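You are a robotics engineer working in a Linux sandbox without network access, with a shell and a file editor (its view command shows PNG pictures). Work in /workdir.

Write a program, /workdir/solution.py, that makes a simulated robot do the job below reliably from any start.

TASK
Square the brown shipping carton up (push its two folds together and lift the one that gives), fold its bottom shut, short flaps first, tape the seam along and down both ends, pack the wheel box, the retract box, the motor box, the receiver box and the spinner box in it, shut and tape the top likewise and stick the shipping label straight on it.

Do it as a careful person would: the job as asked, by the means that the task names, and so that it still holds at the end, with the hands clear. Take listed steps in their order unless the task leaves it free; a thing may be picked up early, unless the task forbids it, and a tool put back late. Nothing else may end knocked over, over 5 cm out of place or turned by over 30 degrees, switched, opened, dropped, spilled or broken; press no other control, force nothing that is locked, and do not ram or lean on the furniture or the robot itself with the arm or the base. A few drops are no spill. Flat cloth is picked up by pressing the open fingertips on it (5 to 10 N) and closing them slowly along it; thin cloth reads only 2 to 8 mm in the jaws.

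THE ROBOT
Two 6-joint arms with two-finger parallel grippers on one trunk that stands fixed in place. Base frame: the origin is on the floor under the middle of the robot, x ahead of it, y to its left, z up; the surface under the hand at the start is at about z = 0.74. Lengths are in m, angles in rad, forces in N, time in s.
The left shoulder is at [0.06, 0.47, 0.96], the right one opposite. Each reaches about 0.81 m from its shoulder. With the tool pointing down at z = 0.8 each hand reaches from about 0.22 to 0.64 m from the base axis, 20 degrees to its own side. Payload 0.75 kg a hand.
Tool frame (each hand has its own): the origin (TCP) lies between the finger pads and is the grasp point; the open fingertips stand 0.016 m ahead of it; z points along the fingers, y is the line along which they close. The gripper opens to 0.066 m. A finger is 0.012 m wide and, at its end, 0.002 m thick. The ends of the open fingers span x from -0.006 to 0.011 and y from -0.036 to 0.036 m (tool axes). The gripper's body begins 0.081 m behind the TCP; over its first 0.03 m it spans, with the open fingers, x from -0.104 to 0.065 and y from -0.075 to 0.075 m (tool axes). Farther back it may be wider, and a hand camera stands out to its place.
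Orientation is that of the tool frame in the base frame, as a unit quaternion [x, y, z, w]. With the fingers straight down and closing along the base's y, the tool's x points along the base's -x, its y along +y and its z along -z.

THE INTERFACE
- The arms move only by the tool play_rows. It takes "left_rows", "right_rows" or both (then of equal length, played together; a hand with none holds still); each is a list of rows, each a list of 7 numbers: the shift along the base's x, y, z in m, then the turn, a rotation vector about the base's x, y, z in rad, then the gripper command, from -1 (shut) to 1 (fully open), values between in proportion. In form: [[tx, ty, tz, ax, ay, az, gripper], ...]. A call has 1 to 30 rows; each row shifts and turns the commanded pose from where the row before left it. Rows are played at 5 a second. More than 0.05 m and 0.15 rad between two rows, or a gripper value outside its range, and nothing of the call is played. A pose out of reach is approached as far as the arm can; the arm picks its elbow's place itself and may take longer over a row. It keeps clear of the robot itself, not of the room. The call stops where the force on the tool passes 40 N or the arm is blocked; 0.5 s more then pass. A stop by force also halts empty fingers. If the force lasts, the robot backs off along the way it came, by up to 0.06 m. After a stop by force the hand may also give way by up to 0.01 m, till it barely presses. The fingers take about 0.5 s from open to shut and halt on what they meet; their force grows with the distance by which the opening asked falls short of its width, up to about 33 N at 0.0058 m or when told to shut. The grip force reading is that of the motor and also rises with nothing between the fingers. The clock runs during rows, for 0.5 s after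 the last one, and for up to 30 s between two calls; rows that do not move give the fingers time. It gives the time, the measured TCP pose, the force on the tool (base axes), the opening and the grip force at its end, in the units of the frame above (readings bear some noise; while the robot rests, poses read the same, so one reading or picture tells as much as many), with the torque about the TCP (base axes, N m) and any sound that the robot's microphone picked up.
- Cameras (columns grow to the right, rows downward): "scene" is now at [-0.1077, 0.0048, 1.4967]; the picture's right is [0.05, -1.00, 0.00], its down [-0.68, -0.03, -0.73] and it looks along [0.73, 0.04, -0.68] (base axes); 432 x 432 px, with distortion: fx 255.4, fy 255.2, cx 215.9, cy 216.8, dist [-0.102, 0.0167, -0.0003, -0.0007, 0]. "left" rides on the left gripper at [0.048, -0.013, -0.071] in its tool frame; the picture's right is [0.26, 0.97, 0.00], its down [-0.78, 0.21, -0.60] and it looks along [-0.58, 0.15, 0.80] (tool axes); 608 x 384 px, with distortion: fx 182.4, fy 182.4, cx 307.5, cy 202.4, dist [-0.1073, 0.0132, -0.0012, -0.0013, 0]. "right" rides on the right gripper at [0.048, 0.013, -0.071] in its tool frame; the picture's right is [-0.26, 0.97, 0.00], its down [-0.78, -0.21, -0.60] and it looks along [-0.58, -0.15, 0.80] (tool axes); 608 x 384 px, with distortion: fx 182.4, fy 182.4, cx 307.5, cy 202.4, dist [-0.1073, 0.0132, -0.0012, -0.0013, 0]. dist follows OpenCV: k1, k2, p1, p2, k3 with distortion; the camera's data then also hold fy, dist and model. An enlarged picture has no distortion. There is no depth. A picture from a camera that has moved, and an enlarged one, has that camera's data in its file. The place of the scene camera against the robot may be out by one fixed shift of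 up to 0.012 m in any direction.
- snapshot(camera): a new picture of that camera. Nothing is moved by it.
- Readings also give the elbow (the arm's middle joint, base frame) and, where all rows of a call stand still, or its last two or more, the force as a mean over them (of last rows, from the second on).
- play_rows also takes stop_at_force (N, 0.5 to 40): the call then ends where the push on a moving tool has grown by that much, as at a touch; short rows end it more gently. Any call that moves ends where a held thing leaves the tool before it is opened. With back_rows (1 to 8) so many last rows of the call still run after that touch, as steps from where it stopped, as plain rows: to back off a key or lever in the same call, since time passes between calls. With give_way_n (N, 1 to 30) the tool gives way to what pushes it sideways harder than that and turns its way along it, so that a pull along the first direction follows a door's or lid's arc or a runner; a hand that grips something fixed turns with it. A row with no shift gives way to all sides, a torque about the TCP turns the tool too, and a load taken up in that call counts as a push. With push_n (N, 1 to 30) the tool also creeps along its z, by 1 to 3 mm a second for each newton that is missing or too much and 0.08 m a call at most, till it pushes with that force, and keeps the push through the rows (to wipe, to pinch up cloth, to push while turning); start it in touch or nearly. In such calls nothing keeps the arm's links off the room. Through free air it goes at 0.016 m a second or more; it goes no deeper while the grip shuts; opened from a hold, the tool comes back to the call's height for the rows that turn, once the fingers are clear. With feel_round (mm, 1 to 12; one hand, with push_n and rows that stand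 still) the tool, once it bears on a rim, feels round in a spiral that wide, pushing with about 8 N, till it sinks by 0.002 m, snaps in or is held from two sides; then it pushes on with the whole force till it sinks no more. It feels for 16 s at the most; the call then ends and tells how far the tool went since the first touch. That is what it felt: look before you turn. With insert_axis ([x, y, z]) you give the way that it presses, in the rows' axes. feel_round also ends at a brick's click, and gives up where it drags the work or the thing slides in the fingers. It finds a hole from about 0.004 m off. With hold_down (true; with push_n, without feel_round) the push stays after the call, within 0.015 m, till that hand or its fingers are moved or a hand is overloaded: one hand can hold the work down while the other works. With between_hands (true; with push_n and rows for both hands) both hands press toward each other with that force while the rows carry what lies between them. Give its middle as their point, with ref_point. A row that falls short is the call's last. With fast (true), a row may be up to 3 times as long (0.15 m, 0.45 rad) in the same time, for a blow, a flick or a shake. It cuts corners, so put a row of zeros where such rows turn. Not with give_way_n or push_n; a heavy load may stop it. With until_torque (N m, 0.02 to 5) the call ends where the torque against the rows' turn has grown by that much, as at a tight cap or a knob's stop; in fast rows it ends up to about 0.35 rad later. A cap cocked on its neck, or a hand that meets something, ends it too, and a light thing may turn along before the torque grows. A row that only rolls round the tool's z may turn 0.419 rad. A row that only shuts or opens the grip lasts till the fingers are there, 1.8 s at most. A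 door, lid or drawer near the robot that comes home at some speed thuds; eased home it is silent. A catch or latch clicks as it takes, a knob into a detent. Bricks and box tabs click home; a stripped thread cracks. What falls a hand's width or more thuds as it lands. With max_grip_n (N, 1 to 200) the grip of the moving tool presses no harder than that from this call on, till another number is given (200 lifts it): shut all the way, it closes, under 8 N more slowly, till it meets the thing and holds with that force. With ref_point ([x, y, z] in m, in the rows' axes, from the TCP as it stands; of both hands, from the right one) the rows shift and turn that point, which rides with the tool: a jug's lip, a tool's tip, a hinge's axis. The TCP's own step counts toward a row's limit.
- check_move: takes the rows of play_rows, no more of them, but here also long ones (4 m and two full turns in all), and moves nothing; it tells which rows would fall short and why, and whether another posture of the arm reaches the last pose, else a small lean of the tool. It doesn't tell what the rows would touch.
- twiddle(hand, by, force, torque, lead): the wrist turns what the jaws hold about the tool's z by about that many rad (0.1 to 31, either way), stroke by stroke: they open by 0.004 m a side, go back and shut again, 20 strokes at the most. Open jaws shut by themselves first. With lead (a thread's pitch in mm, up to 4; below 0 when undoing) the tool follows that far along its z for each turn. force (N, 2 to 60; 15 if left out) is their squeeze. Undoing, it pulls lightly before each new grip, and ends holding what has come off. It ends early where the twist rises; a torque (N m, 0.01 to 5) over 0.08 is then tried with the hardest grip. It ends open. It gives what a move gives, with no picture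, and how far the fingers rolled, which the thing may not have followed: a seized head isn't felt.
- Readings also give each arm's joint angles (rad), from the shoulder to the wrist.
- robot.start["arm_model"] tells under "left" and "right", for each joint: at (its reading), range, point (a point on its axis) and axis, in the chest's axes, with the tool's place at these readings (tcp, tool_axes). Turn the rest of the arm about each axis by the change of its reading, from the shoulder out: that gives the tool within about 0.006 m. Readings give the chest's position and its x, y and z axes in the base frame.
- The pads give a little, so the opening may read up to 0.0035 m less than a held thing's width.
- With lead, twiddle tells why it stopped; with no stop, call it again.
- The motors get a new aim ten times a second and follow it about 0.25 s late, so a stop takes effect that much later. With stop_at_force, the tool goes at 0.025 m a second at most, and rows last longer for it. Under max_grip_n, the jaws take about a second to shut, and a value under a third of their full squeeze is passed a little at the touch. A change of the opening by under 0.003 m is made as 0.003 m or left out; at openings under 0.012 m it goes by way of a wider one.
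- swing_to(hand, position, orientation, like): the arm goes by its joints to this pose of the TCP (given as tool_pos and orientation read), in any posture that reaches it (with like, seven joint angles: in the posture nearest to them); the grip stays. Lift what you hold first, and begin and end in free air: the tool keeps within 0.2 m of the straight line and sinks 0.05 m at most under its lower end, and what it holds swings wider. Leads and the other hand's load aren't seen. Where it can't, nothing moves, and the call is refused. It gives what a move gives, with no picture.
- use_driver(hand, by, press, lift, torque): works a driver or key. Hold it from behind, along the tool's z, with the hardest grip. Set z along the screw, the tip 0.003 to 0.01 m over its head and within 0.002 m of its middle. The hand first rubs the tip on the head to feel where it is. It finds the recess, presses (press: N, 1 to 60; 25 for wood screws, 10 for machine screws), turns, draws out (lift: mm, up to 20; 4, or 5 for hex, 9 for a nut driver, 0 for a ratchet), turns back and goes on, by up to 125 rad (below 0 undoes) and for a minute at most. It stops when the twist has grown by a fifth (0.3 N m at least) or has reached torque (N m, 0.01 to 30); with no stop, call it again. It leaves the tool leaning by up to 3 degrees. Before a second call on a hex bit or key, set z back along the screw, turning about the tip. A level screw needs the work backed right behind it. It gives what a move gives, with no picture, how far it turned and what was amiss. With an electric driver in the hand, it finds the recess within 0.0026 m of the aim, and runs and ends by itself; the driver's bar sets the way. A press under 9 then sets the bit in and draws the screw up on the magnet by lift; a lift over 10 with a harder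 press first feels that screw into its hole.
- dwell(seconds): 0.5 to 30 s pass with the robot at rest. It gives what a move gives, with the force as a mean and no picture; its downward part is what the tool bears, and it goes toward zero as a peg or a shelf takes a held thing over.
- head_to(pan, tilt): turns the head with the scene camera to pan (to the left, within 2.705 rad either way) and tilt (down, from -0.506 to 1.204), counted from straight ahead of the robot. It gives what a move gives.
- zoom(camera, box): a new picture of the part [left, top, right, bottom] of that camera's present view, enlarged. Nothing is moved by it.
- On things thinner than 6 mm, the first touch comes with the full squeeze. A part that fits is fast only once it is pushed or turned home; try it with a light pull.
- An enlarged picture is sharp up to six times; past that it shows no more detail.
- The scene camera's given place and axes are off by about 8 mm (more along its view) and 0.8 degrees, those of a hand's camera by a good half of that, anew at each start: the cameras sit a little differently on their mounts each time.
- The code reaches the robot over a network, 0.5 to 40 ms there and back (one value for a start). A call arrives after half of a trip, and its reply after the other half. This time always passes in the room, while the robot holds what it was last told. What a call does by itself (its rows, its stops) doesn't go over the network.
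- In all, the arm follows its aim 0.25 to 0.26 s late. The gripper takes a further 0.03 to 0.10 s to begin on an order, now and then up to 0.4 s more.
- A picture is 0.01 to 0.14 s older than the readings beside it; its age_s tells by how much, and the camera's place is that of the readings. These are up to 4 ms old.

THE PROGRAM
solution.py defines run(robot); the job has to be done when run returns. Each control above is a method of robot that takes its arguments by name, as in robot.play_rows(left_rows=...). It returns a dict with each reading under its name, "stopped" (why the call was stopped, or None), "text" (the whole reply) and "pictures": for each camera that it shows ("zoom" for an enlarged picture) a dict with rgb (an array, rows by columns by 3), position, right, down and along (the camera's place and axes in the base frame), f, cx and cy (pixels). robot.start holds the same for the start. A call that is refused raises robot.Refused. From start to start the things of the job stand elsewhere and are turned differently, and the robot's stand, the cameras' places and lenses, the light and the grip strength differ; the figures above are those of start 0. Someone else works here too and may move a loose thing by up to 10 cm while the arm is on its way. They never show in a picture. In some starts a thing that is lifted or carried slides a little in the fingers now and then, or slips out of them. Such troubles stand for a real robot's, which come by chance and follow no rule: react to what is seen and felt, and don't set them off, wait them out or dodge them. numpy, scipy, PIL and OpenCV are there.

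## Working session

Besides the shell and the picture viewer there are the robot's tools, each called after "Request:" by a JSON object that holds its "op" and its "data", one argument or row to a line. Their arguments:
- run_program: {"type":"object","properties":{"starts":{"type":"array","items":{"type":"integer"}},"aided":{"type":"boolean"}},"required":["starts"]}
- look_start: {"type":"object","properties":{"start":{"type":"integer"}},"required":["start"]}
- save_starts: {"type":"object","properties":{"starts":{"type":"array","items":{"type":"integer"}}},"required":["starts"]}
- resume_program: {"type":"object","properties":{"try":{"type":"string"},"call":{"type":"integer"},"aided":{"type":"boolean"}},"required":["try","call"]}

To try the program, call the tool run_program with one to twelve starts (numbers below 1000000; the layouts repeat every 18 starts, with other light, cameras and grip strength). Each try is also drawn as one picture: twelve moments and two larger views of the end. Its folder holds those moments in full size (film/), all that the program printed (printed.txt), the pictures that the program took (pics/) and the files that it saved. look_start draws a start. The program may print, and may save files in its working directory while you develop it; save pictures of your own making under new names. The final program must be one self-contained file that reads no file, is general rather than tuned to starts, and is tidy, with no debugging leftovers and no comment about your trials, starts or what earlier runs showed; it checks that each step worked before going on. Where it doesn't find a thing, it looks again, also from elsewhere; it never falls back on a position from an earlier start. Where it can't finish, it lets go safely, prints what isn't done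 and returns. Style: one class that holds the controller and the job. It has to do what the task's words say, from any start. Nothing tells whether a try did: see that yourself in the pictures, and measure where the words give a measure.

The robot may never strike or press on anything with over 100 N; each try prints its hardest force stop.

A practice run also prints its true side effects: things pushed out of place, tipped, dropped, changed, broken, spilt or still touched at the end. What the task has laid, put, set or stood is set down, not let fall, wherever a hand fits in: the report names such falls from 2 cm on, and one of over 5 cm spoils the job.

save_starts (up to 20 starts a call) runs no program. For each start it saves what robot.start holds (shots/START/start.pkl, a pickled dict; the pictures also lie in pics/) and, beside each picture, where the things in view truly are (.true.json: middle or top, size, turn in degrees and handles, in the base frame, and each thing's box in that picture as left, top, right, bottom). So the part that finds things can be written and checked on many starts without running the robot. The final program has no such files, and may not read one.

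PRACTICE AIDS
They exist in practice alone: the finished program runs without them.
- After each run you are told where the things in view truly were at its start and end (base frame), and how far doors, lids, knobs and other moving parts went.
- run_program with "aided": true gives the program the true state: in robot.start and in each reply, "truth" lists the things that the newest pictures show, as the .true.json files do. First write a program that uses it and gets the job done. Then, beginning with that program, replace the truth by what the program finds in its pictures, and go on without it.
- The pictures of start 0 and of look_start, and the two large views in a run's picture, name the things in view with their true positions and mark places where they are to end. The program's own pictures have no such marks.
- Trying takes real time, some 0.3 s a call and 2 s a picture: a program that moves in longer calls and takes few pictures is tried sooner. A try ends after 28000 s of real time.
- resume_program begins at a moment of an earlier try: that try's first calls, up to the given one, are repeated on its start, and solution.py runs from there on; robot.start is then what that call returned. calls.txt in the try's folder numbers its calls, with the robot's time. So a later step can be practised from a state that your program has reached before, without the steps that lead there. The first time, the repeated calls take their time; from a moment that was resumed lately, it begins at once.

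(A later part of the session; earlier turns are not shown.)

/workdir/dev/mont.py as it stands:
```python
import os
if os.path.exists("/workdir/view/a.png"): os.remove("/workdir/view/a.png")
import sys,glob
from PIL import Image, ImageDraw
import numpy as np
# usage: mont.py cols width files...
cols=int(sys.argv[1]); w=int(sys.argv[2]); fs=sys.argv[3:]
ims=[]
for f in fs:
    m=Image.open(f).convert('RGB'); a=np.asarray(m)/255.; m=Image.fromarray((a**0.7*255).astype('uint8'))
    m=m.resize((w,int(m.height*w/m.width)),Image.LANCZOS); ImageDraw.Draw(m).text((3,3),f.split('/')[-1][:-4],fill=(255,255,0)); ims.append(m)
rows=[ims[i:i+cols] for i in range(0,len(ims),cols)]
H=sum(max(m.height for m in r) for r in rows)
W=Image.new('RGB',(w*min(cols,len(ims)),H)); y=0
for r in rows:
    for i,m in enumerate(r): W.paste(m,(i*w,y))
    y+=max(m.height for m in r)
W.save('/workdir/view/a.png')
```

```bash
cd /workdir && grep -v '^ *$' runs/125_start94/printed.txt | cut -c1-220 | head -40; echo; grep -v '^ *$' runs/125_start89/printed.txt | sed -n '/SAVED 10hold/,$p' | cut -c1-200 | head -70
```

```text
   [4] f1 see1 q0.55 455,7,89,2 u -0,-0,0,0: fbf=0 in 422,80,828 yaw 89
   [33] f3 see1 q0.53 455,7,89,2 u -0,-0,0,0: fbf=0 in 422,80,828 yaw 89
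Trouble: the carton is not seen in the shape that it should have.
   [45] f6 see3 q0.46 455,7,89,2 u -0,-0,0,0: fbf=0 true 464,-6,747 yaw 89
Trouble: the carton is not seen in the shape that it should have.
   [57] f9 see3 q0.46 455,7,89,2 u -0,-0,0,0: fbf=0 true 464,-6,747 yaw 89
Trouble: the carton is not seen in the shape that it should have.
   [69] f12 see3 q0.45 455,7,89,2 u -0,-0,0,0: fbf=0 true 464,-6,747 yaw 89
Trouble: the carton is not seen in the shape that it should have.
GAVE UP

SAVED 10hold 194 t 234
  <215 play_rows> heard: rip
  <217 play_rows> heard: rip
  <218 play_rows> heard: rip
  <220 play_rows> heard: rip
  <224 play_rows> heard: rip
  <232 play_rows> heard: rip
  <233 play_rows> heard: rip
  <234 play_rows> heard: rip, rip
  <235 play_rows> heard: rip, rip
  <236 play_rows> heard: rip
  <242 play_rows> heard: rip
  <243 play_rows> heard: rip
  <250 play_rows> heard: snap
  <257 play_rows> stopped in row 8 (left hand): the held thing left the tool; the commanded pose is now the measured one
Trouble: a move was cut short (stopped in row 8 (left hand): the held thing left the tool; the commanded pose is now the measured one).
Trouble: the tape gun cannot be gripped.
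Trouble: the tape gun cannot be gripped.
Trouble: the tape gun cannot be gripped.
GAVE UP
 ^^^^^^^^^^^^^^^^^^^^^^^^^^^^^^^^^^^^^^^^^^^^^^^^^^^^^^^^^^^^^^^^^^^^^^^^^^^^^^^^^^^^^^^
  File "solution.py", line 812, in insist
    action()
    ~~~~~~^^
  File "solution.py", line 1315, in <lambda>
    self.insist(lambda: self.slide_gun(self.grip_gun(upright=True), self.gun_home),
                                       ~~~~~~~~~~~~~^^^^^^^^^^^^^^
  File "solution.py", line 1274, in grip_gun
    raise RuntimeError('the tape gun cannot be gripped')
RuntimeError: the tape gun cannot be gripped
```

```bash
cd /workdir && cat src/d_sight.py src/y_job.py
```

```text
    # Sight

    def look(self, camera, middle=None, size=None):
        """A view from a camera; with a middle and a size, an enlarged one of that space."""
        joints = self.joints(camera) - self.bias[camera] if camera in HANDS else None
        if middle is None:
            picture = self.call('snapshot', camera=camera)['pictures'][camera]
        else:
            lens = self.corrected(dict(self.lens[camera], joints=joints))
            whole = vec(*lens['rgb'].shape[1::-1]) - 1
            part = whole * np.clip(size * lens['f'][0] / np.linalg.norm(middle - lens['pose'][0]) / whole[1], 0.17, 1)
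            corner = np.clip(project(lens, middle) - part / 2, 0, whole - part)
            picture = self.call('zoom', camera=camera, box=[round(v) for v in (*corner, *corner + part)])['pictures']['zoom']
        view = make_view(picture, self.gain[camera])
        view.update(camera=camera, joints=joints, mount=view['pose'])
        if camera in HANDS:
            view['mount'] = compose(invert(forward(camera, joints)), view['pose'])
        if middle is None:
            self.lens[camera] = view
        return self.corrected(view)

    def corrected(self, view):
        return dict(view, pose=eye(view, self.bias.get(view['camera']), self.slip[view['camera']]))

    def solids(self, place, upper, rocked=0.0):
        rock = Z * TALL - turn(X, rocked) @ Z * TALL, turn(X, rocked)
        return placed(compose(carton_pose(self.stance, *place), rock), carton_solids(place[3], upper, self.lower))

    def middle(self):
        return carton_pose(self.stance, *self.place)[0]

    def match(self, views, shear=0.5, flaps=1):
        """Fit the carton to the views and tell how well it fits; the numbers say how unsure its angles are."""
        likes = [likeness(v, 'carton', 'tape') for v in views]
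        if self.stance == 'lying':
            shear, flaps = shear if shear > 1 else 0.01, 0.01

        def draw(x):
            solids = self.solids(x[:4], x[4:8], x[8])
            return [project(v, solids) for v in views]

        guess = np.r_[self.place, self.upper, 0]
        spread = np.r_[0.04, 0.04, 12, shear, np.ones(4) * flaps, 2 if self.stance == 'upright' and len(views) > 1 else 0.01]
        rough = overlay(lambda x: draw(np.r_[x, guess[4:]]), self.place, spread[:4] * vec(1, 1, 1, shear > 1), likes)[0]
        x, quality = fit(draw, np.r_[rough, guess[4:]], guess, spread, views, likes, (10, 6, 3))
        return x[:4], x[4:8], quality

    def survey(self, cameras=CAMERAS, **unsure):
        """Find the carton anew and tell how far it is from where it was thought to be."""
        for size in (0.55, 0.9):
            place, upper, quality = self.match([self.look(c, self.middle(), size) for c in cameras], **unsure)
            if quality > 0.55:
                change = np.linalg.norm((place - self.place) * vec(1, 1, 0.002, 0))
                self.place, self.upper = place, upper
                return change
        raise RuntimeError('the carton is not seen in the shape that it should have')

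    def tell_apart(self, *uppers):
        """Find whether the carton is as it was, as expected or has its upper flaps at one of these sets of angles."""
        states = [(self.stance, self.place, upper.copy(), self.lower) for upper in (self.upper, *uppers)] + self.expected
        views, qualities = [self.look(c, vec(0.4, 0.02, 0.82), 0.65) for c in CAMERAS], []
        for self.stance, self.place, self.upper, self.lower in states:
            qualities.append(self.match(views, shear=10, flaps=8)[2])
        self.stance, self.place, self.upper, self.lower = states[np.argmax(qualities)]
        self.survey(shear=10, flaps=8)
        self.expected = []

    def locate(self, layers, views, pose_of, guesses, spread, **unseen):
        """Fit a thing, given as layers of solids with their colours, from the best of some guesses.

        If it fits badly, it is tried again with less weight on other colours within its outline, which may be glare.
        """
        seen = [(v, solids, likeness(v, *colours, **unseen)) for v in views for solids, colours in layers]
        likes = [like for _, _, like in seen]

        def draw(x):
            pose = pose_of(x)
            return [project(v, placed(pose, solids)) for v, solids, _ in seen]

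        def fitted(guesses, worst):
            lenient = [np.maximum(like, worst) for like in likes]
            rough = max((overlay(draw, guess, spread, lenient) for guess in guesses), key=lambda found: found[1])[0]
            return fit(draw, rough, rough, spread, [v for v, _, _ in seen], likes, (8, 5, 3))

        found = fitted(guesses, -1)
        return found if found[1] > 0.75 else max(found, fitted(guesses, -0.25), key=lambda found: found[1])

    def patches(self, view, colour, z, radius):
        """Middles of the clearest patches of a colour, of about this radius, at a level over the table."""
        step = 0.005
        grid = np.stack(np.meshgrid(np.arange(0.15, 0.85, step), np.arange(-0.68, 0.68, step), z), -1)[:, :, 0]
        coloured = sample((likeness(view, colour) > 0).astype(float), project(view, grid))
        clarity = gaussian_filter(coloured, 0.6 * radius / step) - gaussian_filter(coloured, 1.8 * radius / step)
        peaks = (clarity == maximum_filter(clarity, round(2 * radius / step))) & (clarity > 0.12)
        return grid[peaks][np.argsort(-clarity[peaks]), :2]

    def balance(self, views):
        """Take the white balance of a camera from the carton's board."""
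        solids = self.solids(self.place, self.upper)
        board = [v['rgb'][(paint(project(v, solids), v['rgb'].shape[:2]) > 0) & (likeness(v, 'warm') > 0)] for v in views]
        if sum(map(len, board)) < 500:
            raise RuntimeError('the flat carton is not found')
        gain = CARD_RGB / np.median(np.concatenate(board), axis=0)
        self.gain[views[0]['camera']] *= gain
        return [tinted(v, gain) for v in views]

    def centre_on_fingers(self, views):
        """The shift of a hand camera on its mount, from the outline of the open fingers."""
        view = dict(views[0], rgb=np.percentile([v['rgb'] for v in views], 85, axis=0))
        dark = np.where(view['rgb'].max(2) < 0.3, 1, -1).astype(np.float32)
        return fit(lambda x: [project(dict(view, pose=shifted(view['mount'], x)), FINGERS)],
                   np.zeros(3), np.zeros(3), np.full(3, 0.005), [view], [dark], (14, 7, 3, 2))[0]

    def calibrate(self):
        """Find the joints' and the cameras' errors from many views of the flat carton's outline."""
        self.call('head_to', pan=0.0, tilt=0.85)
        self.park(*HANDS)
        self.balance([self.look('scene')])
        for _ in range(3):
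            self.survey(['scene'])
            views = {h: [self.look(h)] for h in HANDS}
            for q in OUTLOOKS:
                self.travel(**{h: forward(h, q) for h in HANDS})
                for h in HANDS:
                    views[h].append(self.look(h))
            self.park(*HANDS)
            if self.survey(['scene']) < 0.004 and self.adjust(views) > 0.7:
                return
        raise RuntimeError('the cameras do not agree about the flat carton')

    def adjust(self, views):
        views = {c: self.balance(v) for c, v in dict(views, scene=[self.look('scene', self.middle(), 0.6)]).items()}
        likes = {c: [likeness(v, 'carton') for v in views[c]] for c in CAMERAS}

        def draw(x, cameras=CAMERAS):
            solids = self.solids(np.r_[x[:3], self.place[3]], self.upper)
            errors = dict(zip(CAMERAS, x[3:].reshape(3, 2, 6)))
            return [project(dict(v, pose=eye(v, *errors[c])), solids) for c in cameras for v in views[c]]

        arm, mount = vec(0.02, 0.02, 0.02, 0.04, 0.04, 0.05), np.repeat([0.0005, 0.005], 3)
        spread = np.r_[0.03, 0.03, 3, arm, np.repeat([0.008, 0.012], 3), arm, mount, arm, mount]
        guess = np.r_[self.place[:3], np.zeros(36)]
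        for h, at in zip(HANDS, (15, 27)):
            guess[at + 6:at + 9] = self.centre_on_fingers(views[h])
        x = guess.copy()
        for h, at in zip(HANDS, (15, 27)):
            x[at:at + 6] = overlay(lambda b: draw(np.r_[x[:at], b, x[at + 6:]], [h]), np.zeros(6), arm, likes[h])[0]
        x, quality = fit(draw, x, guess, spread, *(sum((a[c] for c in CAMERAS), []) for a in (views, likes)), (12, 8, 4, 3, 3))
        self.place[:3] = x[:3]
        for c, (bias, slip) in zip(CAMERAS, x[3:].reshape(3, 2, 6)):
            self.slip[c] = slip
            if c in HANDS:
                self.goal[c] = self.goal[c] + bias - self.bias[c]
                self.bias[c] = bias
        return quality

    # The job

    def bring_to_tape_place(self):
        move, within = (self.carry, 0.015) if self.upper[2] < 30 and not self.packed else (self.slide_by_corners, 0.02)
        self.insist(lambda: move(TAPE_PLACE), lambda: self.near(*TAPE_PLACE, within), 'the carton is not where it is taped')

    def let_go(self):
        """Put back what the hands hold and take them out of the way."""
        if free := [h for h in HANDS if not self.laden(h)]:
            self.grip(**{h: min(1, self.gap(h) / 0.033 - 0.4) for h in free})
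        self.rise(1.06, *HANDS)
        if self.box:
            self.return_box()
        self.park('right')
        if self.gun:
            self.rise(1.15, 'left')
        if self.gun_home:
            self.return_gun()
        self.park('left')

    def recover(self):
        """Clear the hands away and find out how the carton stands."""
        self.let_go()
        self.tell_apart(*FLAP_STATES if self.stance != 'lying' else ())

    def attempt(self, step, *arguments):
        """Do a step, afresh if it goes wrong; tells whether it is done."""
        for again in range(4):
            try:
                if again:
                    self.recover()
                step(*arguments)
                return True
            except (RuntimeError, self.robot.Refused) as trouble:
                print(f'Trouble: {trouble}.')
        return False

    def plan(self):
        return {'calibrating': [[self.calibrate]],
                'squaring the carton up': [[self.square_up]],
                'folding the bottom': [[self.start_short_flaps], [self.fold_short_flaps], [self.bring_to_tape_place], [self.crease_long_flaps]],
                'taping the bottom': [[self.seal]],
                'turning the carton over': [[self.turn_over], [self.bring_to_tape_place], [self.flare_long_flaps]],
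                **{f'packing the {name} box': [[self.pack_box, name]] for name in BOXES},
                'folding the top': [[self.fold_top]],
                'taping the top': [[self.seal]],
                'sticking the label on': [[self.stick_label]]}

    def work(self):
        plan = self.plan()
        for i, steps in enumerate(plan.values()):
            if not all(self.attempt(*step) for step in steps):
                print(f'Not done: {", ".join(list(plan)[i:])}.')
                try:
                    self.label = None
                    self.let_go()
                except (RuntimeError, self.robot.Refused) as trouble:
                    print(f'The hands are not clear: {trouble}.')
                return
        print('The carton is packed, taped and labelled.')
```

```bash
cd /workdir && ls runs/125_start94/pics | head -8; python3 dev/mont.py 3 500 $(ls runs/125_start94/pics/*scene*.png runs/125_start94/pics/*zoom*.png | head -3); cat src/b_vision.py
```

```text
000_left.json
000_left.png
000_right.json
000_right.png
000_scene.json
000_scene.png
003_scene.json
003_scene.png
# Carton: half its inner length, width and height, the flaps' length and the board's thickness.
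LONG, WIDE, TALL, FLAP, BOARD = 0.12, 0.085, 0.0467, 0.085, 0.004
DIAGONAL = bearing(vec(LONG + BOARD, WIDE + BOARD))
BOXES = {'wheel': vec(0.085, 0.054, 0.03), 'retract': vec(0.08, 0.048, 0.032), 'motor': vec(0.075, 0.054, 0.04),
         'receiver': vec(0.066, 0.044, 0.024), 'spinner': vec(0.056, 0.054, 0.042)}
LABEL = vec(0.114, 0.076, 0.0004)
LABEL_LEVEL = TABLE + 0.075
LABEL_GRASP = tip_at(X * (0.014 - LABEL[0] / 2), turn(Z, -30) @ frame(X, y=Z))
ROLL = vec(-0.1085, 0.058, 0)
GUN_CENTRE, GUN_WEIGHT = vec(-0.12, 0.045, 0), 3.5
GUN_PINCH, GUN_LEAN = vec(-0.19, 0.0335, -0.016), 42
CARD_RGB = vec(0.6, 0.47, 0.32)

# Colours: hue and its spread in degrees, least and most saturation, least brightness.
COLOURS = {'warm': (31, 22, 0.2, 0.7, 0.2), 'carton': (31, 11, 0.3, 0.64, 0.08), 'tape': (34, 9, 0.62, 1.1, 0.12), 'gun': (3, 12, 0.27, 1.1, 0.12),
           'wheel': (48, 8, 0.55, 1.1, 0.2), 'retract': (40, 100, -1, 0.17, 0.27), 'motor': (219, 10, 0.48, 1.1, 0.08),
           'receiver': (140, 30, 0.27, 1.1, 0.08), 'spinner': (355, 23, 0.3, 1.1, 0.1), 'label': (40, 100, -1, 0.17, 0.45),
           'shaded white': (40, 100, -1, 0.3, 0.16)}
FINGERS = np.array([[[x, y * side, z] for xs, ys, z in (((-0.003, 0.009), (0.033, 0.035), 0.015),
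                                                        ((-0.006, 0.0155), (0.033, 0.044), -0.013))
                     for x in xs for y in ys] for side in (-1, 1)])
CUBE = np.array([[i, j, k] for i in (-0.5, 0.5) for j in (-0.5, 0.5) for k in (-0.5, 0.5)])


def block(middle, *edges):
    return middle + CUBE @ np.array(edges)


def slab(start, end, rise, thickness):
    """A board that stands on the line from start to end."""
    return block((start + end + rise + thickness) / 2, end - start, rise, thickness)


def disc(middle, radius, height):
    return np.array([middle + heading(a) * radius + Z * height * k for a in range(0, 360, 15) for k in (-0.5, 0.5)])


def placed(pose, solids):
    return pose[0] + solids @ pose[1].T


def flat_pose(x, y, yaw, z):
    return vec(x, y, z), turn(Z, yaw)


def gun_layers():
    """The tape gun's coloured parts: origin in the roller, z along it, the handle towards -x."""
    handle = np.tile(block(vec(-0.2355, 0.0335, 0), X * 0.121, Y * 0.022, Z * 0.028), (6, 1))
    ribbon = np.tile(slab(vec(-0.06, 0.085, -0.024), vec(-0.006, -0.008, -0.024), Z * 0.048, X * 0.001), (6, 1))
    return [(np.array([handle, disc(ROLL + Z * 0.025, 0.038, 0.001)]), ['gun']),
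            (np.array([handle, disc(ROLL, 0.055, 0.048), ribbon]), ['gun', 'tape'])]


def gun_grasp(lay, lean=GUN_LEAN):
    """The hand's pose on the gun that lies thus."""
    return compose(lay, tip_at(GUN_PINCH, leaning(-X * lean, x=X)))


def cramped(lay):
    """Whether the gun that lies thus is too near the trunk for the leaning hand."""
    return placed(lay, GUN_PINCH)[0] < 0.365


def alike(lay, other):
    return np.linalg.norm(placed(lay, GUN_CENTRE) - placed(other, GUN_CENTRE)) < 0.02 and lay[1][:, 0] @ other[1][:, 0] > cos(10)


def box_layers(name):
    return [(CUBE[None] * BOXES[name], [name])]


def clearance(points, things):
    """How far points on the table keep from things, given by their place and size."""
    return min((np.abs((points[..., :2] - place[:2]) @ turn(Z, place[2])[:2, :2]) - size[:2] / 2).max(-1).min()
               for place, size in things)


def finger_room(place, things):
    """The room that the things leave for the open fingers beside a box."""
    return clearance(placed(flat_pose(*place), CUBE * vec(0.03, 0.08, 0)), things)


def label_solids(droop):
    """The label in three parts, hanging from its -x end."""
    parts = [turn(Y, droop * k) @ X * LABEL[0] / 3 for k in (0, 1, 1.3)]
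    ends = np.cumsum([-X * LABEL[0] / 2] + parts, axis=0)
    return np.array([block(end + part / 2, part, Y * LABEL[1], Z * LABEL[2]) for end, part in zip(ends, parts)])


def carton_solids(shear, upper, lower):
    """Walls and flaps, x along the seam and z along the tube. Flaps go right, far, left, near; 90 is shut."""
    across = heading(shear) * WIDE
    corners = [-X * LONG - across, X * LONG - across, X * LONG + across, -X * LONG + across]
    solids = []
    for i, (a, b) in enumerate(zip(corners, corners[1:] + corners[:1])):
        along = unit(b - a)
        out = np.cross(along, Z)
        solids.append(slab(a - Z * TALL, b - Z * TALL, 2 * TALL * Z, out * BOARD))
        for up, angle in ((Z, upper[i]), (-Z, lower[i])):
            hinge = up * (TALL + BOARD * (i % 2 == 0))
            solids.append(slab(a + hinge + along * 0.003, b + hinge - along * 0.003,
                               FLAP * (up * cos(angle) - out * sin(angle)), BOARD * (out * cos(angle) + up * sin(angle))))
    return np.array(solids)


def carton_pose(stance, x, y, seam, shear):
    """Lying, its upper flaps point to the left of the way `seam`; on stilts, it stands on its lower flaps."""
    if stance == 'lying':
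        return vec(x, y, TABLE + BOARD + WIDE * sin(shear)), turn(Z, seam) @ turn(X, -90)
    return vec(x, y, TABLE + TALL + BOARD + (FLAP if stance == 'on stilts' else BOARD)), turn(Z, seam)


def make_view(picture, gain):
    rgb, f = picture['rgb'], vec(picture['f'], picture.get('fy', picture['f']))
    centre = vec(picture['cx'], picture['cy'])
    if picture.get('dist') is not None:
        rgb = cv2.undistort(rgb, np.array([[f[0], 0, centre[0]], [0, f[1], centre[1]], Z]), np.array(picture['dist']))
    axes = np.column_stack([picture['right'], picture['down'], picture['along']])
    rgb = rgb.astype(np.float32) / 255
    overexposed = (rgb[..., np.argmin(gain)] > 0.96) & (rgb.min(axis=2) > 0.72)
    rgb[overexposed] = (rgb[overexposed] * gain).max(axis=1, keepdims=True) / gain
    return tinted({'rgb': cv2.GaussianBlur(rgb, (0, 0), 0.7), 'f': f, 'centre': centre, 'pose': (np.array(picture['position']), axes)}, gain)


def tinted(view, gain):
    rgb = (view['rgb'] * gain).astype(np.float32)
    h, s, v = cv2.split(cv2.cvtColor(rgb, cv2.COLOR_RGB2HSV))
    return dict(view, rgb=rgb, hsv=(np.where(s < 0.075, 40, h), s, v))


def whitened(view):
    """The view with its white parts at a set brightness."""
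    h, s, v = view['hsv']
    return tinted(view, 0.8 / max(0.3, np.percentile(v * (s < 0.17), 98)))


def eye(view, bias, slip):
    """Where the camera truly was, given the joints' errors and its own error on its mount."""
    pose = view['mount'][0] + slip[:3], spin(slip[3:]) @ view['mount'][1]
    return compose(forward(view['camera'], view['joints'] + bias), pose) if view['camera'] in HANDS else pose


def project(view, points):
    seen = (points - view['pose'][0]) @ view['pose'][1]
    return view['centre'] + view['f'] * seen[..., :2] / np.maximum(seen[..., 2:], 0.01)


def likeness(view, *colours, dark=0, hiding=()):
    """1 where the view has one of the colours, 0 or `dark` where other things or the dark robot may hide them, else -1."""
    h, s, v = view['hsv']
    like = np.where((s < 0.3) & (v < 0.26) | (v < 0.08), dark, -1).astype(np.float32)
    for colour in (*hiding, *colours):
        hue, spread, pale, rich, dim = COLOURS[colour]
        like[(np.abs(wrap(h - hue)) < spread) & (s > pale) & (s < rich) & (v > dim)] = colour in colours
    return like


def paint(drawing, shape):
    cover = np.zeros(shape, np.uint8)
    for solid in np.clip(drawing * 16, -1e6, 1e6).astype(np.int32):
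        cv2.fillConvexPoly(cover, cv2.convexHull(solid), 1, shift=4)
    return cover


def sample(image, pixels):
    return map_coordinates(image, [pixels[..., 1], pixels[..., 0]], order=1)


def trace(view, like, drawing, reach):
    """Match points of the drawn solids' common outline with edges of the coloured area near them."""
    marks = []
    for k, solid in enumerate(drawing):
        hull = cv2.convexHull(solid.astype(np.float32), returnPoints=False).ravel()
        for i, j in zip(hull, np.roll(hull, -1)):
            count = min(200, round(np.linalg.norm(solid[j] - solid[i]) / 5))
            marks += [(k, i, j, (n + 0.5) / count) for n in range(count)]
    marks = np.reshape(marks, (-1, 4))
    (k, i, j), t = marks[:, :3].T.astype(int), marks[:, 3:]
    points, along = drawing[k, i] * (1 - t) + drawing[k, j] * t, drawing[k, j] - drawing[k, i]
    normals = along[:, ::-1] * vec(1, -1) / np.linalg.norm(along, axis=1, keepdims=True)
    cover = paint(drawing, like.shape).astype(np.float32)
    outer = (sample(cover, points + 2 * normals) + sample(cover, points + 5 * normals) < 0.2) \
        & (sample(cover, points - normals) > 0.5)
    span = np.arange(-reach - 3, reach + 3.1, 0.5)
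    lines = points[:, None] + normals[:, None] * span[:, None]
    kind = sample(like, lines)
    rgb = np.stack([sample(view['rgb'][..., c], lines) for c in range(3)], -1)
    strength = np.linalg.norm(rgb[:, 7:-5] - rgb[:, 5:-7], axis=2) * (kind[:, :-12] > 0.5) * (kind[:, 12:] < -0.5)
    strength = strength * (1 - 0.5 * (span[6:-6] / reach) ** 2)
    found = outer & (strength.max(1) > 0.01)
    edges = lines[np.arange(len(lines)), 6 + strength.argmax(1)]
    open_to_view = outer & (np.abs(kind[:, [0, -1]]).min(1) > 0.5)
    return (k[found], i[found], j[found], t[found], normals[found], edges[found]), (found | open_to_view).sum()


def overlay(draw, guess, spread, likes):
    """Roughly the parameters for which the drawn solids cover most of the coloured area and least else."""
    small = [like[::2, ::2] for like in likes]

    def score(x):
        return sum(like[paint(d / 2, like.shape) > 0].sum() for like, d in zip(small, draw(x)))

    x, best = guess, score(guess)
    for size in (1, 0.5, 0.25, 0.12, 0.06):
        for _ in range(12):
            before = best
            for step in np.r_[np.diag(spread), -np.diag(spread)] * size:
                if (new := score(x + step)) > best:
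                    x, best = x + step, new
            if best == before:
                break
    return x, best


def fit(draw, x, guess, spread, views, likes, reaches):
    """The parameters that lay the outlines on the edges, and the share of the outlines that then has an edge."""
    for reach in reaches:
        traces = [trace(*seen, reach) for seen in zip(views, likes, draw(x))]

        def errors(x):
            gaps = [((d[k, i] * (1 - t) + d[k, j] * t - edges) * normals).sum(1)
                    for d, ((k, i, j, t, normals, edges), _) in zip(draw(x), traces)]
            gaps = np.concatenate(gaps)
            return np.r_[gaps / (1 + (3 * gaps / reach) ** 2) ** 0.25, 2 * (x - guess) / spread]

        result = least_squares(errors, x, x_scale=spread, max_nfev=6)
        x = result.x
    near = np.abs(result.fun[:-len(x)]) < 1.3
    return x, near.sum() / max(20, sum(count for _, count in traces))
```

View /workdir/view/a.png

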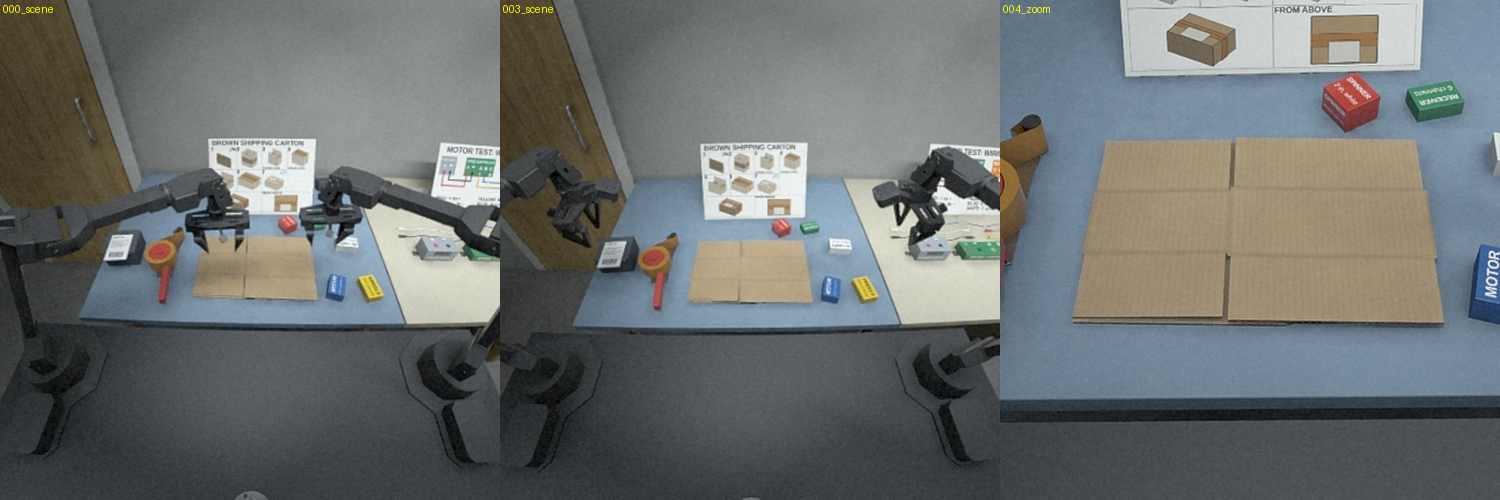

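```bash
cd /workdir && for d in runs/125_start* runs/117_start* runs/108_start*; do grep -m2 'see1' $d/printed.txt | awk '{printf "%s ", $4}'; echo -n "| "; done; echo; cat src/c_arms.py
```

```text
q0.78 q0.76 | q0.73 q0.72 | q0.98 q0.96 | q0.85 q0.80 | q0.59 q0.60 | q0.95 q0.94 | q0.78 q0.77 | q0.95 q0.97 | q0.77 q0.80 | q0.80 q0.82 | q0.55 q0.53 | q0.87 q0.91 | q0.85 q0.84 | q0.98 q0.98 | q0.99 q1.00 | q0.57 q0.58 | q0.86 q0.85 | q0.59 q0.60 | q0.93 q0.92 | q0.84 q0.85 | q0.95 q0.96 | q0.90 q0.94 | q0.99 q0.98 | q0.65 q0.69 | q0.93 q0.93 | q0.91 q0.93 | q0.77 q0.76 | q0.99 q0.98 | q0.78 q0.82 | q0.73 q0.75 | q0.86 q0.91 | q0.89 q0.90 | q0.60 q0.65 | q0.59 q0.63 | q0.97 q0.95 | q0.86 q0.85 | 


# Where the carton is worked on: x, y and the way of its seam.
FLAT_X = 0.445
STAND_PLACE = vec(0.375, 0.02, 90)
TAPE_PLACE = vec(0.37, 0.06, 41)
TURN_PLACE = vec(0.38, 0.02, 47)

# Two stacks that leave the near short flap room to swing. For each box: the box under it, how far behind
# its middle it is held, and its middle along the seam with the hand's lean, as it sinks and as it is let go.
STOWAGE = {'wheel': (None, 0.016, (0.04, 28), (0.072, 30)), 'retract': ('wheel', 0.016, (0.04, 28), (0.072, 30)),
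           'motor': (None, 0.0, (-0.022, 15), (-0.008, 18)), 'receiver': ('retract', 0.012, (0.04, 28), (0.072, 31)),
           'spinner': ('motor', 0.0, (-0.012, 18), (0.007, 18))}

# Angles that the right, far, left and near flap may spring back to; the last three are left by a fold that has failed.
FLAP_STATES = np.array([[0, 0, 0, 0], [0, 35, 0, 35], [0, 95, 0, 95], [48, 90, 48, 90], [90, 90, 90, 90], [-15, 0, -15, 0],
                        [48, 90, 0, 90], [0, 90, 48, 90], [0, 55, 0, 90]], float)

# Joint angles from which the hand cameras look at the flat carton.
OUTLOOKS = np.array([[0.5, 0.6, 1.0, 0.35, 1.7, -0.3], [0.0, 0.33, 1.7, 0.74, 1.38, -1.36], [0.27, 0.34, 1.76, 0.68, 1.11, -2.1],
                     [0.55, -0.04, 2.2, 0.52, 0.51, -1.02], [0.75, 0.17, 1.9, 0.0, 0.67, 0.22], [0.65, 0.09, 2.0, -0.05, 0.66, 1.36],
                     [1.1, 0.06, 1.76, -0.55, 1.17, 1.13], [0.62, 0.5, 1.1, -0.08, 1.62, 1.3]])


class Packer:
    def __init__(self, robot):
        self.robot = robot
        self.now = robot.start
        self.bias = {h: np.zeros(6) for h in HANDS}  # true joint angles less their readings
        self.trim = {h: np.zeros(6) for h in HANDS}  # lead of the aim that carries the load
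        self.lead = {h: np.zeros(6) for h in HANDS}  # lead of the aim that overcomes friction
        self.aim = {h: self.reading(h) for h in HANDS}  # what the motors were last told
        self.goal = {h: self.joints(h) for h in HANDS}  # where the joints are meant to be
        self.jaws = {h: 1.0 for h in HANDS}
        self.heard = ''
        self.adrift = set()  # hands whose aim the robot has cut short
        self.gain = {c: np.ones(3) for c in CAMERAS}  # white balance
        self.slip = {c: np.zeros(6) for c in CAMERAS}  # errors of the cameras on their mounts
        self.lens = {}
        self.stance = 'lying'
        self.place = vec(0.42, 0.01, 90, 2)  # the carton's x, y, way of its seam and angle between its walls
        self.gun = None  # the tape gun's pose in the left hand
        self.gun_home = self.gun_place = None  # where it belongs while it is away, and where it was lifted from
        self.strips = []  # for each strip of tape on the seam, whether it was heard to stay whole
        self.packed = set()
        self.box = None  # the held box's name, its pose in the right hand, and the hand's pose where it picked it up
        self.label = 'on its feeder'  # later 'held', then 'laid'
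        self.upper, self.lower = np.zeros(4), np.zeros(4)  # angles of the carton's flaps
        self.expected = []  # the state that the carton is being brought into, till it is seen

    # Arms

    def call(self, name, **arguments):
        reply = getattr(self.robot, name)(**arguments)
        if 'left_tool_pos' in reply:
            self.now = reply
        self.heard += ' '.join(line for line in reply['text'].splitlines() if line.startswith('heard'))
        return reply

    def reading(self, hand):
        return np.array(self.now[hand + '_tool_pos']), Rotation.from_quat(self.now[hand + '_orientation']).as_matrix()

    def joints(self, hand):
        return np.delete(self.now[hand + '_joint angles'], 2) + self.bias[hand]

    def pose(self, hand):
        return forward(hand, self.joints(hand))

    def target(self, hand):
        return forward(hand, self.goal[hand])

    def gap(self, hand):
        return self.now[hand + '_finger_gap']

    def laden(self, hand):
        return self.box if hand == 'right' else self.gun or self.label == 'held'

    def span(self):
        """The distance between the two hands' fingertips."""
        left, right = (placed(self.pose(h), Z * TIP) for h in HANDS)
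        return np.linalg.norm(left - right)

    def solve(self, hand, pose):
        """Joint angles for the pose, or for one a little short of it where the arm is stretched."""
        for most in np.arange(0.603, 0.55, -0.003):
            reached = within_reach(hand, pose, most)
            if np.linalg.norm(reached[0] - pose[0]) < 0.03 and (q := inverse(hand, reached)) is not None:
                return q
        raise RuntimeError(f'the {hand} hand cannot reach {pose[0].round(3)}')

    def drive(self, paths, push={}, again=4):
        """Play lists of joint angles, one per hand, with the leads for load and friction added.

        A nearly straight elbow is moved slowly, since its friction reads as a great force there.
        """
        rows, stages = {h: [] for h in paths}, []
        last, gaps = {h: self.joints(h) for h in paths}, {h: self.gap(h) for h in paths}
        for i in range(max(map(len, paths.values()))):
            aims, parts = {}, 1
            for h, path in paths.items():
                q = self.goal[h] = path[min(i, len(path) - 1)]
                way = q - last[h]
                self.lead[h] = np.where(np.abs(way) > 0.002, FRICTION * np.sign(way), self.lead[h] * (i > 0))
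                last[h] = q
                parts = max(parts, int(abs(way[2]) / (0.02 + 0.3 * max(q[2] - 0.5, 0) ** 2)))
                lead = self.trim[h] + self.lead[h] + self.strain(h, push.get(h, np.zeros(3)))
                aims[h] = forward(h, np.clip(q - self.bias[h] + lead, LOW, HIGH))
            parts = max(parts, *(steps(self.aim[h], aims[h], 0.049, 0.147) for h in paths))
            stages += [i] * parts
            for h in paths:
                rows[h] += [[*map(float, offset(self.aim[h], aims[h]) / parts), float(self.jaws[h])]] * parts
                self.aim[h] = aims[h]
        for first in range(0, len(stages), 30):
            reply = self.call('play_rows', **{h + '_rows': rows[h][first:first + 30] for h in paths})
            reason = reply['stopped']
            if 'hand out of reach' in reply['text']:
                self.adrift |= set(paths)
                if any(np.linalg.norm(self.reading(h)[0] - self.aim[h][0]) > 0.03 for h in paths):
                    reason = reason or 'out of reach'
            if reason:
                self.adrift |= set(paths)
                self.aim.update({h: self.reading(h) for h in paths})
                row = re.search(r'row (\d+).*left the tool', reason)
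                if row and again and all(self.gap(h) > 0.3 * gaps[h] - 0.0003 for h in paths):
                    i = stages[first + int(row[1]) - 1]
                    return self.drive({h: path[min(i, len(path) - 1):] for h, path in paths.items()}, push, again - 1)
                self.goal.update({h: self.joints(h) for h in paths})
                self.relax(*paths)
                raise RuntimeError(f'a move was cut short ({reason})')

    def route(self, paths, shift, angle):
        """Joint angles along straight lines through lists of poses, in step for both hands."""
        paths = {h: path if isinstance(path, list) else [path] for h, path in paths.items()}
        here = {h: self.target(h) for h in paths}
        out = {h: [] for h in paths}
        for i in range(max(map(len, paths.values()))):
            there = {h: path[min(i, len(path) - 1)] for h, path in paths.items()}
            count = max(steps(here[h], there[h], shift, angle) for h in paths)
            for h in paths:
                out[h] += [self.solve(h, between(here[h], there[h], (k + 1) / count)) for k in range(count)]
            here = there
        return out

    def glide(self, shift=0.03, push={}, **paths):
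        """Move along straight lines through poses, without feedback on the way; `push` gives forces to put on."""
        self.drive(self.route(paths, shift, 0.12), push)

    def travel(self, **poses):
        """Move through free air, joint by joint, without dipping."""
        def joints_at(t):
            q = q0 + (q1 - q0) * t
            passing = forward(h, q)
            dip = between(self.target(h), forward(h, q1), t)[0][2] - passing[0][2]
            return np.r_[arm_angles(h, within_reach(h, shifted(passing, Z * dip), 0.6)), q[3:]] if dip > 0.002 else q

        paths = {}
        for h, pose in poses.items():
            q0, q1 = self.goal[h], self.solve(h, pose)
            marks = [forward(h, joints_at(t)) for t in np.linspace(0, 1, 11)]
            count = max(steps(a, b, 0.004, 0.013) for a, b in zip(marks, marks[1:]))
            paths[h] = [joints_at((k + 1) / count) for k in range(count)]
        self.drive(paths)

    def learn_load(self, hand):
        """Take over as load whatever part of the joints' lag friction cannot explain."""
        q = inverse(hand, self.aim[hand])
        if q is not None:
            lag = q + self.bias[hand] - self.joints(hand) - self.strain(hand, np.zeros(3))
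            self.trim[hand] = np.clip(np.clip(self.trim[hand], lag - FRICTION, lag + FRICTION), -MAX_TRIM, MAX_TRIM)

    def strain(self, hand, push):
        """How far the joints give under a push of the fingertips or the roller, and under the gun's weight."""
        J, R = jacobian(hand, self.goal[hand]), self.target(hand)[1]
        loads = [(Z * TIP, push)]
        if hand == 'left' and self.gun:
            loads = [(self.gun[0], push), (placed(self.gun, GUN_CENTRE), Z * GUN_WEIGHT)]
        return sum(np.r_[force, np.cross(R @ point, force)] for point, force in loads) @ J / STIFFNESS

    def relax(self, *hands):
        for h in hands:
            self.trim[h] = np.zeros(6)

    def creep(self, shift, **paths):
        """Move through poses in short steps, making up for the load."""
        route = self.route(paths, shift, shift * 10)
        for qs in zip(*route.values()):
            for h in route:
                self.learn_load(h)
            self.drive({h: [q] for h, q in zip(route, qs)})

    def miss(self, hand):
        return offset(self.target(hand), self.pose(hand))

    def settle(self, *hands, within=0.002, tries=4):
        for _ in range(tries):
            late = [h for h in hands if np.linalg.norm(self.miss(h) * vec(1, 1, 1, 0.1, 0.1, 0.1)) > within]
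            if not late:
                return
            for h in late:
                self.learn_load(h)
            self.drive({h: [self.goal[h]] for h in late})

    def grip(self, rows=3, most=200, **jaws):
        self.jaws.update(jaws)
        self.call('play_rows', max_grip_n=most, **{h + '_rows': [[0.0] * 6 + [float(g)]] * rows for h, g in jaws.items()})

    def swing(self, hand, pose):
        """Give the motors a fresh aim."""
        q = self.goal[hand] = self.solve(hand, pose)
        self.adrift.discard(hand)
        p, R = self.aim[hand] = forward(hand, q - self.bias[hand])
        self.call('swing_to', hand=hand, position=p.tolist(), orientation=Rotation.from_matrix(R).as_quat().tolist(),
                  like=np.insert(q - self.bias[hand], 2, 0).tolist())

    def rise(self, height, *hands):
        """Lift the hands straight up; where a wrist cannot keep the hand's way, it stays as it is."""
        self.relax(*hands)
        paths = {}
        for h in hands:
            q = self.goal[h]
            while (pose := forward(h, q))[0][2] < height - 0.01 and len(paths.setdefault(h, [])) < 15:
                pose = within_reach(h, shifted(pose, Z * min(0.04, height - pose[0][2])), max(0.57, stretch(h, pose) - 0.005))
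                new = inverse(h, pose)
                q = np.r_[arm_angles(h, pose), q[3:]] if new is None or new[4] < 0.2 or np.abs(new - q).max() > 0.6 else new
                paths[h].append(q)
        if paths:
            self.drive(paths)

    def park(self, *hands):
        """Out of the way, with the hand cameras facing the middle of the table."""
        self.relax(*hands)
        self.jaws.update({h: 1 for h in hands if not self.laden(h)})
        poses = {h: (vec(0.33, 0.38 * SIDE[h], 1.06), frame(-Z, x=Y * SIDE[h])) for h in hands}
        self.travel(**poses)
        for h in hands:
            if h in self.adrift or np.abs(self.joints(h) - self.goal[h]).max() > 0.4:
                self.swing(h, poses[h])
```

```bash
cd /workdir && cat src/f_tape.py
```

```text
    # Tape

    def fit_gun(self, camera, x, y, yaws):
        """Pose of the tape gun that lies on the table with its roll near x, y; None if it is not seen there."""
        def pose_of(place):
            return compose(flat_pose(*place, TABLE + 0.029), (-ROLL, np.eye(3)))

        view = self.look(camera, vec(x, y, TABLE), 0.5)
        place, quality = self.locate(gun_layers(), [view], pose_of, [vec(x, y, yaw) for yaw in yaws], vec(0.02, 0.02, 20))
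        return pose_of(place) if quality > 0.5 else None

    def find_gun(self):
        self.park('left')
        for camera in ('scene', 'left'):
            spots = self.patches(self.look(camera), 'gun', TABLE + 0.05, 0.035)[:4]
            for x, y in sorted(spots, key=lambda spot: -spot[1]):
                if lay := self.fit_gun(camera, x, y, range(0, 360, 45)):
                    return lay
        raise RuntimeError('the tape gun is not found')

    def grip_gun(self, upright=False):
        """Grip the gun where it lies, and give its pose."""
        def hand(rise):
            return shifted(gun_grasp(lay, 12 if upright or cramped(lay) else GUN_LEAN), Z * rise)

        for _ in range(4):
            lay = self.find_gun()
            self.jaws['left'] = 0.7
            self.travel(left=hand(0.1))
            last, lay = lay, self.fit_gun('left', *placed(lay, ROLL)[:2], [bearing(lay[1] @ X)])
            if not lay or not alike(lay, last):
                continue
            for shift, rise in ((0.03, 0.045), (0.015, 0)):
                self.glide(shift, left=hand(rise))
                self.settle('left')
            self.grip(5, left=-1)
            self.relax('left')
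            if self.holds_gun():
                return lay
            self.release_gun()
        raise RuntimeError('the tape gun cannot be gripped')

    def holds_gun(self):
        return 0.014 < self.gap('left') < 0.03

    def release_gun(self):
        self.grip(left=0.7)
        self.relax('left')
        self.glide(left=[shifted(self.target('left'), Z * rise) for rise in (0.03, 0.15)])

    def slide_gun(self, lay, goal):
        self.glide(0.012, {'left': Z * 2}, left=[compose(compose(goal, invert(lay)), self.target('left'))] * 2)
        self.release_gun()

    def take_gun(self):
        """Lift the gun; one that lies too near the trunk for the leaning hand is slid forward first."""
        lay = self.grip_gun()
        self.gun_home = self.gun_home or lay
        if cramped(lay):
            self.slide_gun(lay, shifted(lay, X * (0.39 - placed(lay, GUN_PINCH)[0])))
            lay = self.grip_gun()
        self.gun_place, self.gun = lay, compose(invert(gun_grasp(lay)), lay)
        self.glide(left=self.gun_path())

    def gun_path(self, least=0.0):
        """From the table till the gun hangs, at least this high: the handle rises first, so that its weight does not twist it."""
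        p, R = self.gun_place
        return [gun_grasp((p + vec((x - p[0]) * share, 0, max(rise, least)), R @ turn(Y, angle)))
                for angle, x, share, rise in ((20, 0.57, 0.4, 0.012), (40, 0.535, 0.8, 0.025), (60, 0.465, 1, 0.045), (70, 0.375, 1, 0.12))]

    def return_gun(self):
        """Lay the gun down, with room for it to have swung in the fingers, and see that it lies as it did before."""
        self.relax('left')
        if self.gun and self.holds_gun():
            self.travel(left=self.gun_path()[-1])
            self.glide(left=self.gun_path(0.065)[::-1] + [shifted(gun_grasp(self.gun_place), Z * rise) for rise in (0.04, 0.012)])
            self.settle('left', within=0.004, tries=1)
            self.gun = None
            self.glide(0.006, {'left': -Z * 2}, left=gun_grasp(self.gun_place))
            self.release_gun()
        self.gun = None
        self.insist(lambda: self.slide_gun(self.grip_gun(upright=True), self.gun_home),
                    lambda: alike(self.find_gun(), self.gun_home), 'the tape gun is not back in its place')
        self.gun_home = None

    def feel_gun(self):
        """Show the gun to the scene camera to see how it sits in the fingers."""
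        def pose_of(x):
            return compose(self.gun, (pad + x[:3] - spin(x[3:]) @ pad, spin(x[3:])))

        self.travel(left=self.roller(0.08, 0.93 - self.top(), 48, 0.2))
        self.settle('left', within=0.004)
        hand, pad = self.pose('left'), invert(self.gun)[0]
        view = self.look('scene', placed(compose(hand, self.gun), ROLL), 0.45)
        x, quality = self.locate(gun_layers(), [view], lambda x: compose(hand, pose_of(x)),
                                 [vec(slid, 0, 0, 0, twist, 0) for slid in (0, 0.02) for twist in (-0.15, 0, 0.15)],
                                 vec(0.008, 0.0005, 0.005, 0.005, 0.12, 0.005))
        if quality < 0.4 or not self.holds_gun():
            raise RuntimeError('the tape gun is not in the hand')
        self.gun = pose_of(x)

    def roller(self, along, rise, slope, aside=0.0):
        """The left hand's pose for the roller along the seam and over the top, the handle at a slope to the seam."""
        c, d, W = self.axes()
        spot = c + d * along + W * aside + Z * (self.top() + rise)
        slopes, most = (slope - np.arange(12), 0.588) if slope > 75 else (slope + np.arange(6), 0.598)
        poses = [compose((spot, frame(W, x=-d * cos(a) - Z * sin(a))), invert(self.gun)) for a in slopes]
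        return next((pose for pose in poses if stretch('left', pose) < most), poses[-1])

    def side_hold(self, rise):
        c, d, W = self.axes()
        way = heading(self.place[2] - 115)
        return tip_at(c - d * 0.02 - W * 0.065 + Z * (self.top() + rise), leaning(way * 35, x=-way), 0.003)

    def roller_place(self):
        """How far the roller is along the seam and over the top, in mm."""
        c, d, W = self.axes()
        at = placed(self.pose('left'), self.gun[0]) - c
        return vec(at @ d, at[2] - self.top()) * 1000

    def roll(self, *marks, bearing_on=None):
        """Lead the roller through marks of place along and up (mm), slope, and push along and up.

        Where it bears on a wall (0) or on the top (1), that part of its place is taken as felt, so that the push is true.
        """
        d = self.axes()[1]
        for *place, slope, onward, upward in marks:
            if bearing_on is not None:
                place[bearing_on] += np.clip(self.roller_place() - place, -20, 20)[bearing_on]
            self.glide(0.01, {'left': d * onward + Z * upward}, left=self.roller(*vec(*place) / 1000, slope))
        return self.roller_place()

    def tape_near_end(self):
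        """Roll up the near wall and set the roller down just beyond the edge, for the tape bridges only a short gap."""
        self.glide(left=[self.roller(*mark) for mark in ((-0.1, 0.02, 85, 0.19), (-0.17, 0, 95, 0.12), (-0.16, -0.025, 104), (-0.15, -0.04, 111))])
        self.settle('left', tries=2)
        self.heard = ''
        self.roll((-136, -40, 112, 3, 0))
        wall = self.roll((-136, -40, 112, 4, 0), bearing_on=0)[0]
        self.roll((wall, -20, 110, 4, 1), (wall, -5, 108, 4, 1))
        if 'rip' not in self.heard:
            self.glide(left=self.roller(-0.16, 0, 104))
            raise RuntimeError('the tape does not take hold on the near wall')
        for rise in (28, 40):
            self.roll((wall, rise - 18, 106, 3.5, 1), (wall, rise - 7, 104, 3, 1), (-103, rise, 102, 0.5, 1), (-103, 25, 102, 0, 0))
            self.settle('left', within=0.003, tries=2)
            along, over = self.roll((-103, 10, 102, 0, -5))
            self.relax('left')
            if along > -121 and over > -8:
                return
        raise RuntimeError('the roller does not get over the near edge')

    def tape_along(self):
        """The roller holds the flaps from here on, so the right hand makes way and holds the carton at its side."""
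        self.relax('right')
        self.glide(right=self.seam_hold(0.03))
        self.jaws['right'] = -1
        self.glide(right=[self.side_hold(0.03), self.side_hold(0.008)])
        self.settle('right')
        self.glide(0.01, {'right': -Z * 10}, right=self.side_hold(0))
        self.roll((-85, 10, 100, 1, -7), (-45, 10, 90, 1, -7), (30, 10, 75, 1, -7), (95, 10, 50, 1, -7), bearing_on=1)

    def tape_far_end(self):
        """Roll on till the roller sinks over the far edge, then down the wall, and tilt the gun till its blade cuts."""
        level = self.roll((110, 10, 42, 1, -6), bearing_on=1)[1]
        for out in range(122, 141, 6):
            if self.roll((out, level, 37, 1, -5))[1] < level - 4:
                break
        for out, down in ((140, -20), (148, -25), (155, -30)):
            if self.roll((out, 2, 32, 0, -2), (out, down, 24, 0, 0))[1] < -5:
                self.roll((136, down, 20, -3, 0))
                if self.roll((136, down - 2, 20, -3, 0), (136, -32, 18, -3, 0), bearing_on=0)[1] < -18:
                    break
        else:
            raise RuntimeError('the roller does not get down the far wall')
        self.strips.append('snap' not in self.heard)
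        self.heard = ''
        for rise in (-38, -46):
            if 'snap' not in self.heard:
                self.roll((136, rise, 18, -3, 0), bearing_on=0)
        wall, rise = self.roller_place()
        for slope in range(24, 73, 6):
            if self.heard.rfind('snap') <= self.heard.rfind('rip'):
                self.roll((wall, rise, slope, -2 - slope / 12, 0))
        self.roll((170, -45, 45, 0, 0))
        self.glide(0.015, left=self.roller(0.17, 0.03, 65))
        self.glide(left=self.roller(0.12, 0.03, 75, 0.17))

    def tape_seam(self):
        """Tape the held flaps: up the near wall, along the seam and down the far wall."""
        self.bring_to_tape_place()
        self.hold_long_flaps()
        self.take_gun()
        self.feel_gun()
        self.tape_near_end()
        self.tape_along()
        self.tape_far_end()
        self.rise(self.top() + 0.06, 'right')
        self.park('right')
        self.return_gun()
        self.survey(flaps=15)

    def tape_shows(self, view, marks):
        """Whether the tape, which is redder than the board, is seen at these places along the seam and over the top."""
        def redness(*asides):
            pixels = project(view, line + W * vec(*asides)[:, None, None])
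            return np.median(sample(view['rgb'][..., 0], pixels) / (sample(view['rgb'][..., 1], pixels) + 0.001), axis=0)

        c, d, W = self.axes()
        line = np.array([c + d * along + Z * (self.top() + rise) for along, rise in marks])
        return redness(-0.008, 0, 0.008) > 1.04 * redness(-0.06, -0.05, 0.05, 0.06)

    def taped(self):
        """Whether the long flaps lie shut under a whole strip, or two, that covers the seam and goes down both walls."""
        if self.upper[::2].min() < 80 or not (any(self.strips) or len(self.strips) > 1):
            return False
        c, d, W = self.axes()
        near, far = ([(side * (LONG + BOARD), -down) for down in (0.012, 0.02, 0.028)] for side in (-1, 1))
        seam = [(along, 0) for along in np.linspace(-0.112, 0.104, 25)]
        self.travel(left=(c + d * 0.22 + W * 0.02 + Z * (self.top() + 0.03), leaning(W * 15, x=d)))
        behind = self.look('left', c + d * LONG + Z * (self.top() - 0.03), 0.2)
        self.park('left')
        return self.tape_shows(behind, far).all() and self.tape_shows(self.look('scene', self.middle(), 0.4), seam + near).all()

    def seal(self):
        self.insist(self.tape_seam, self.taped, 'the seam is not taped')
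        self.strips = []
```

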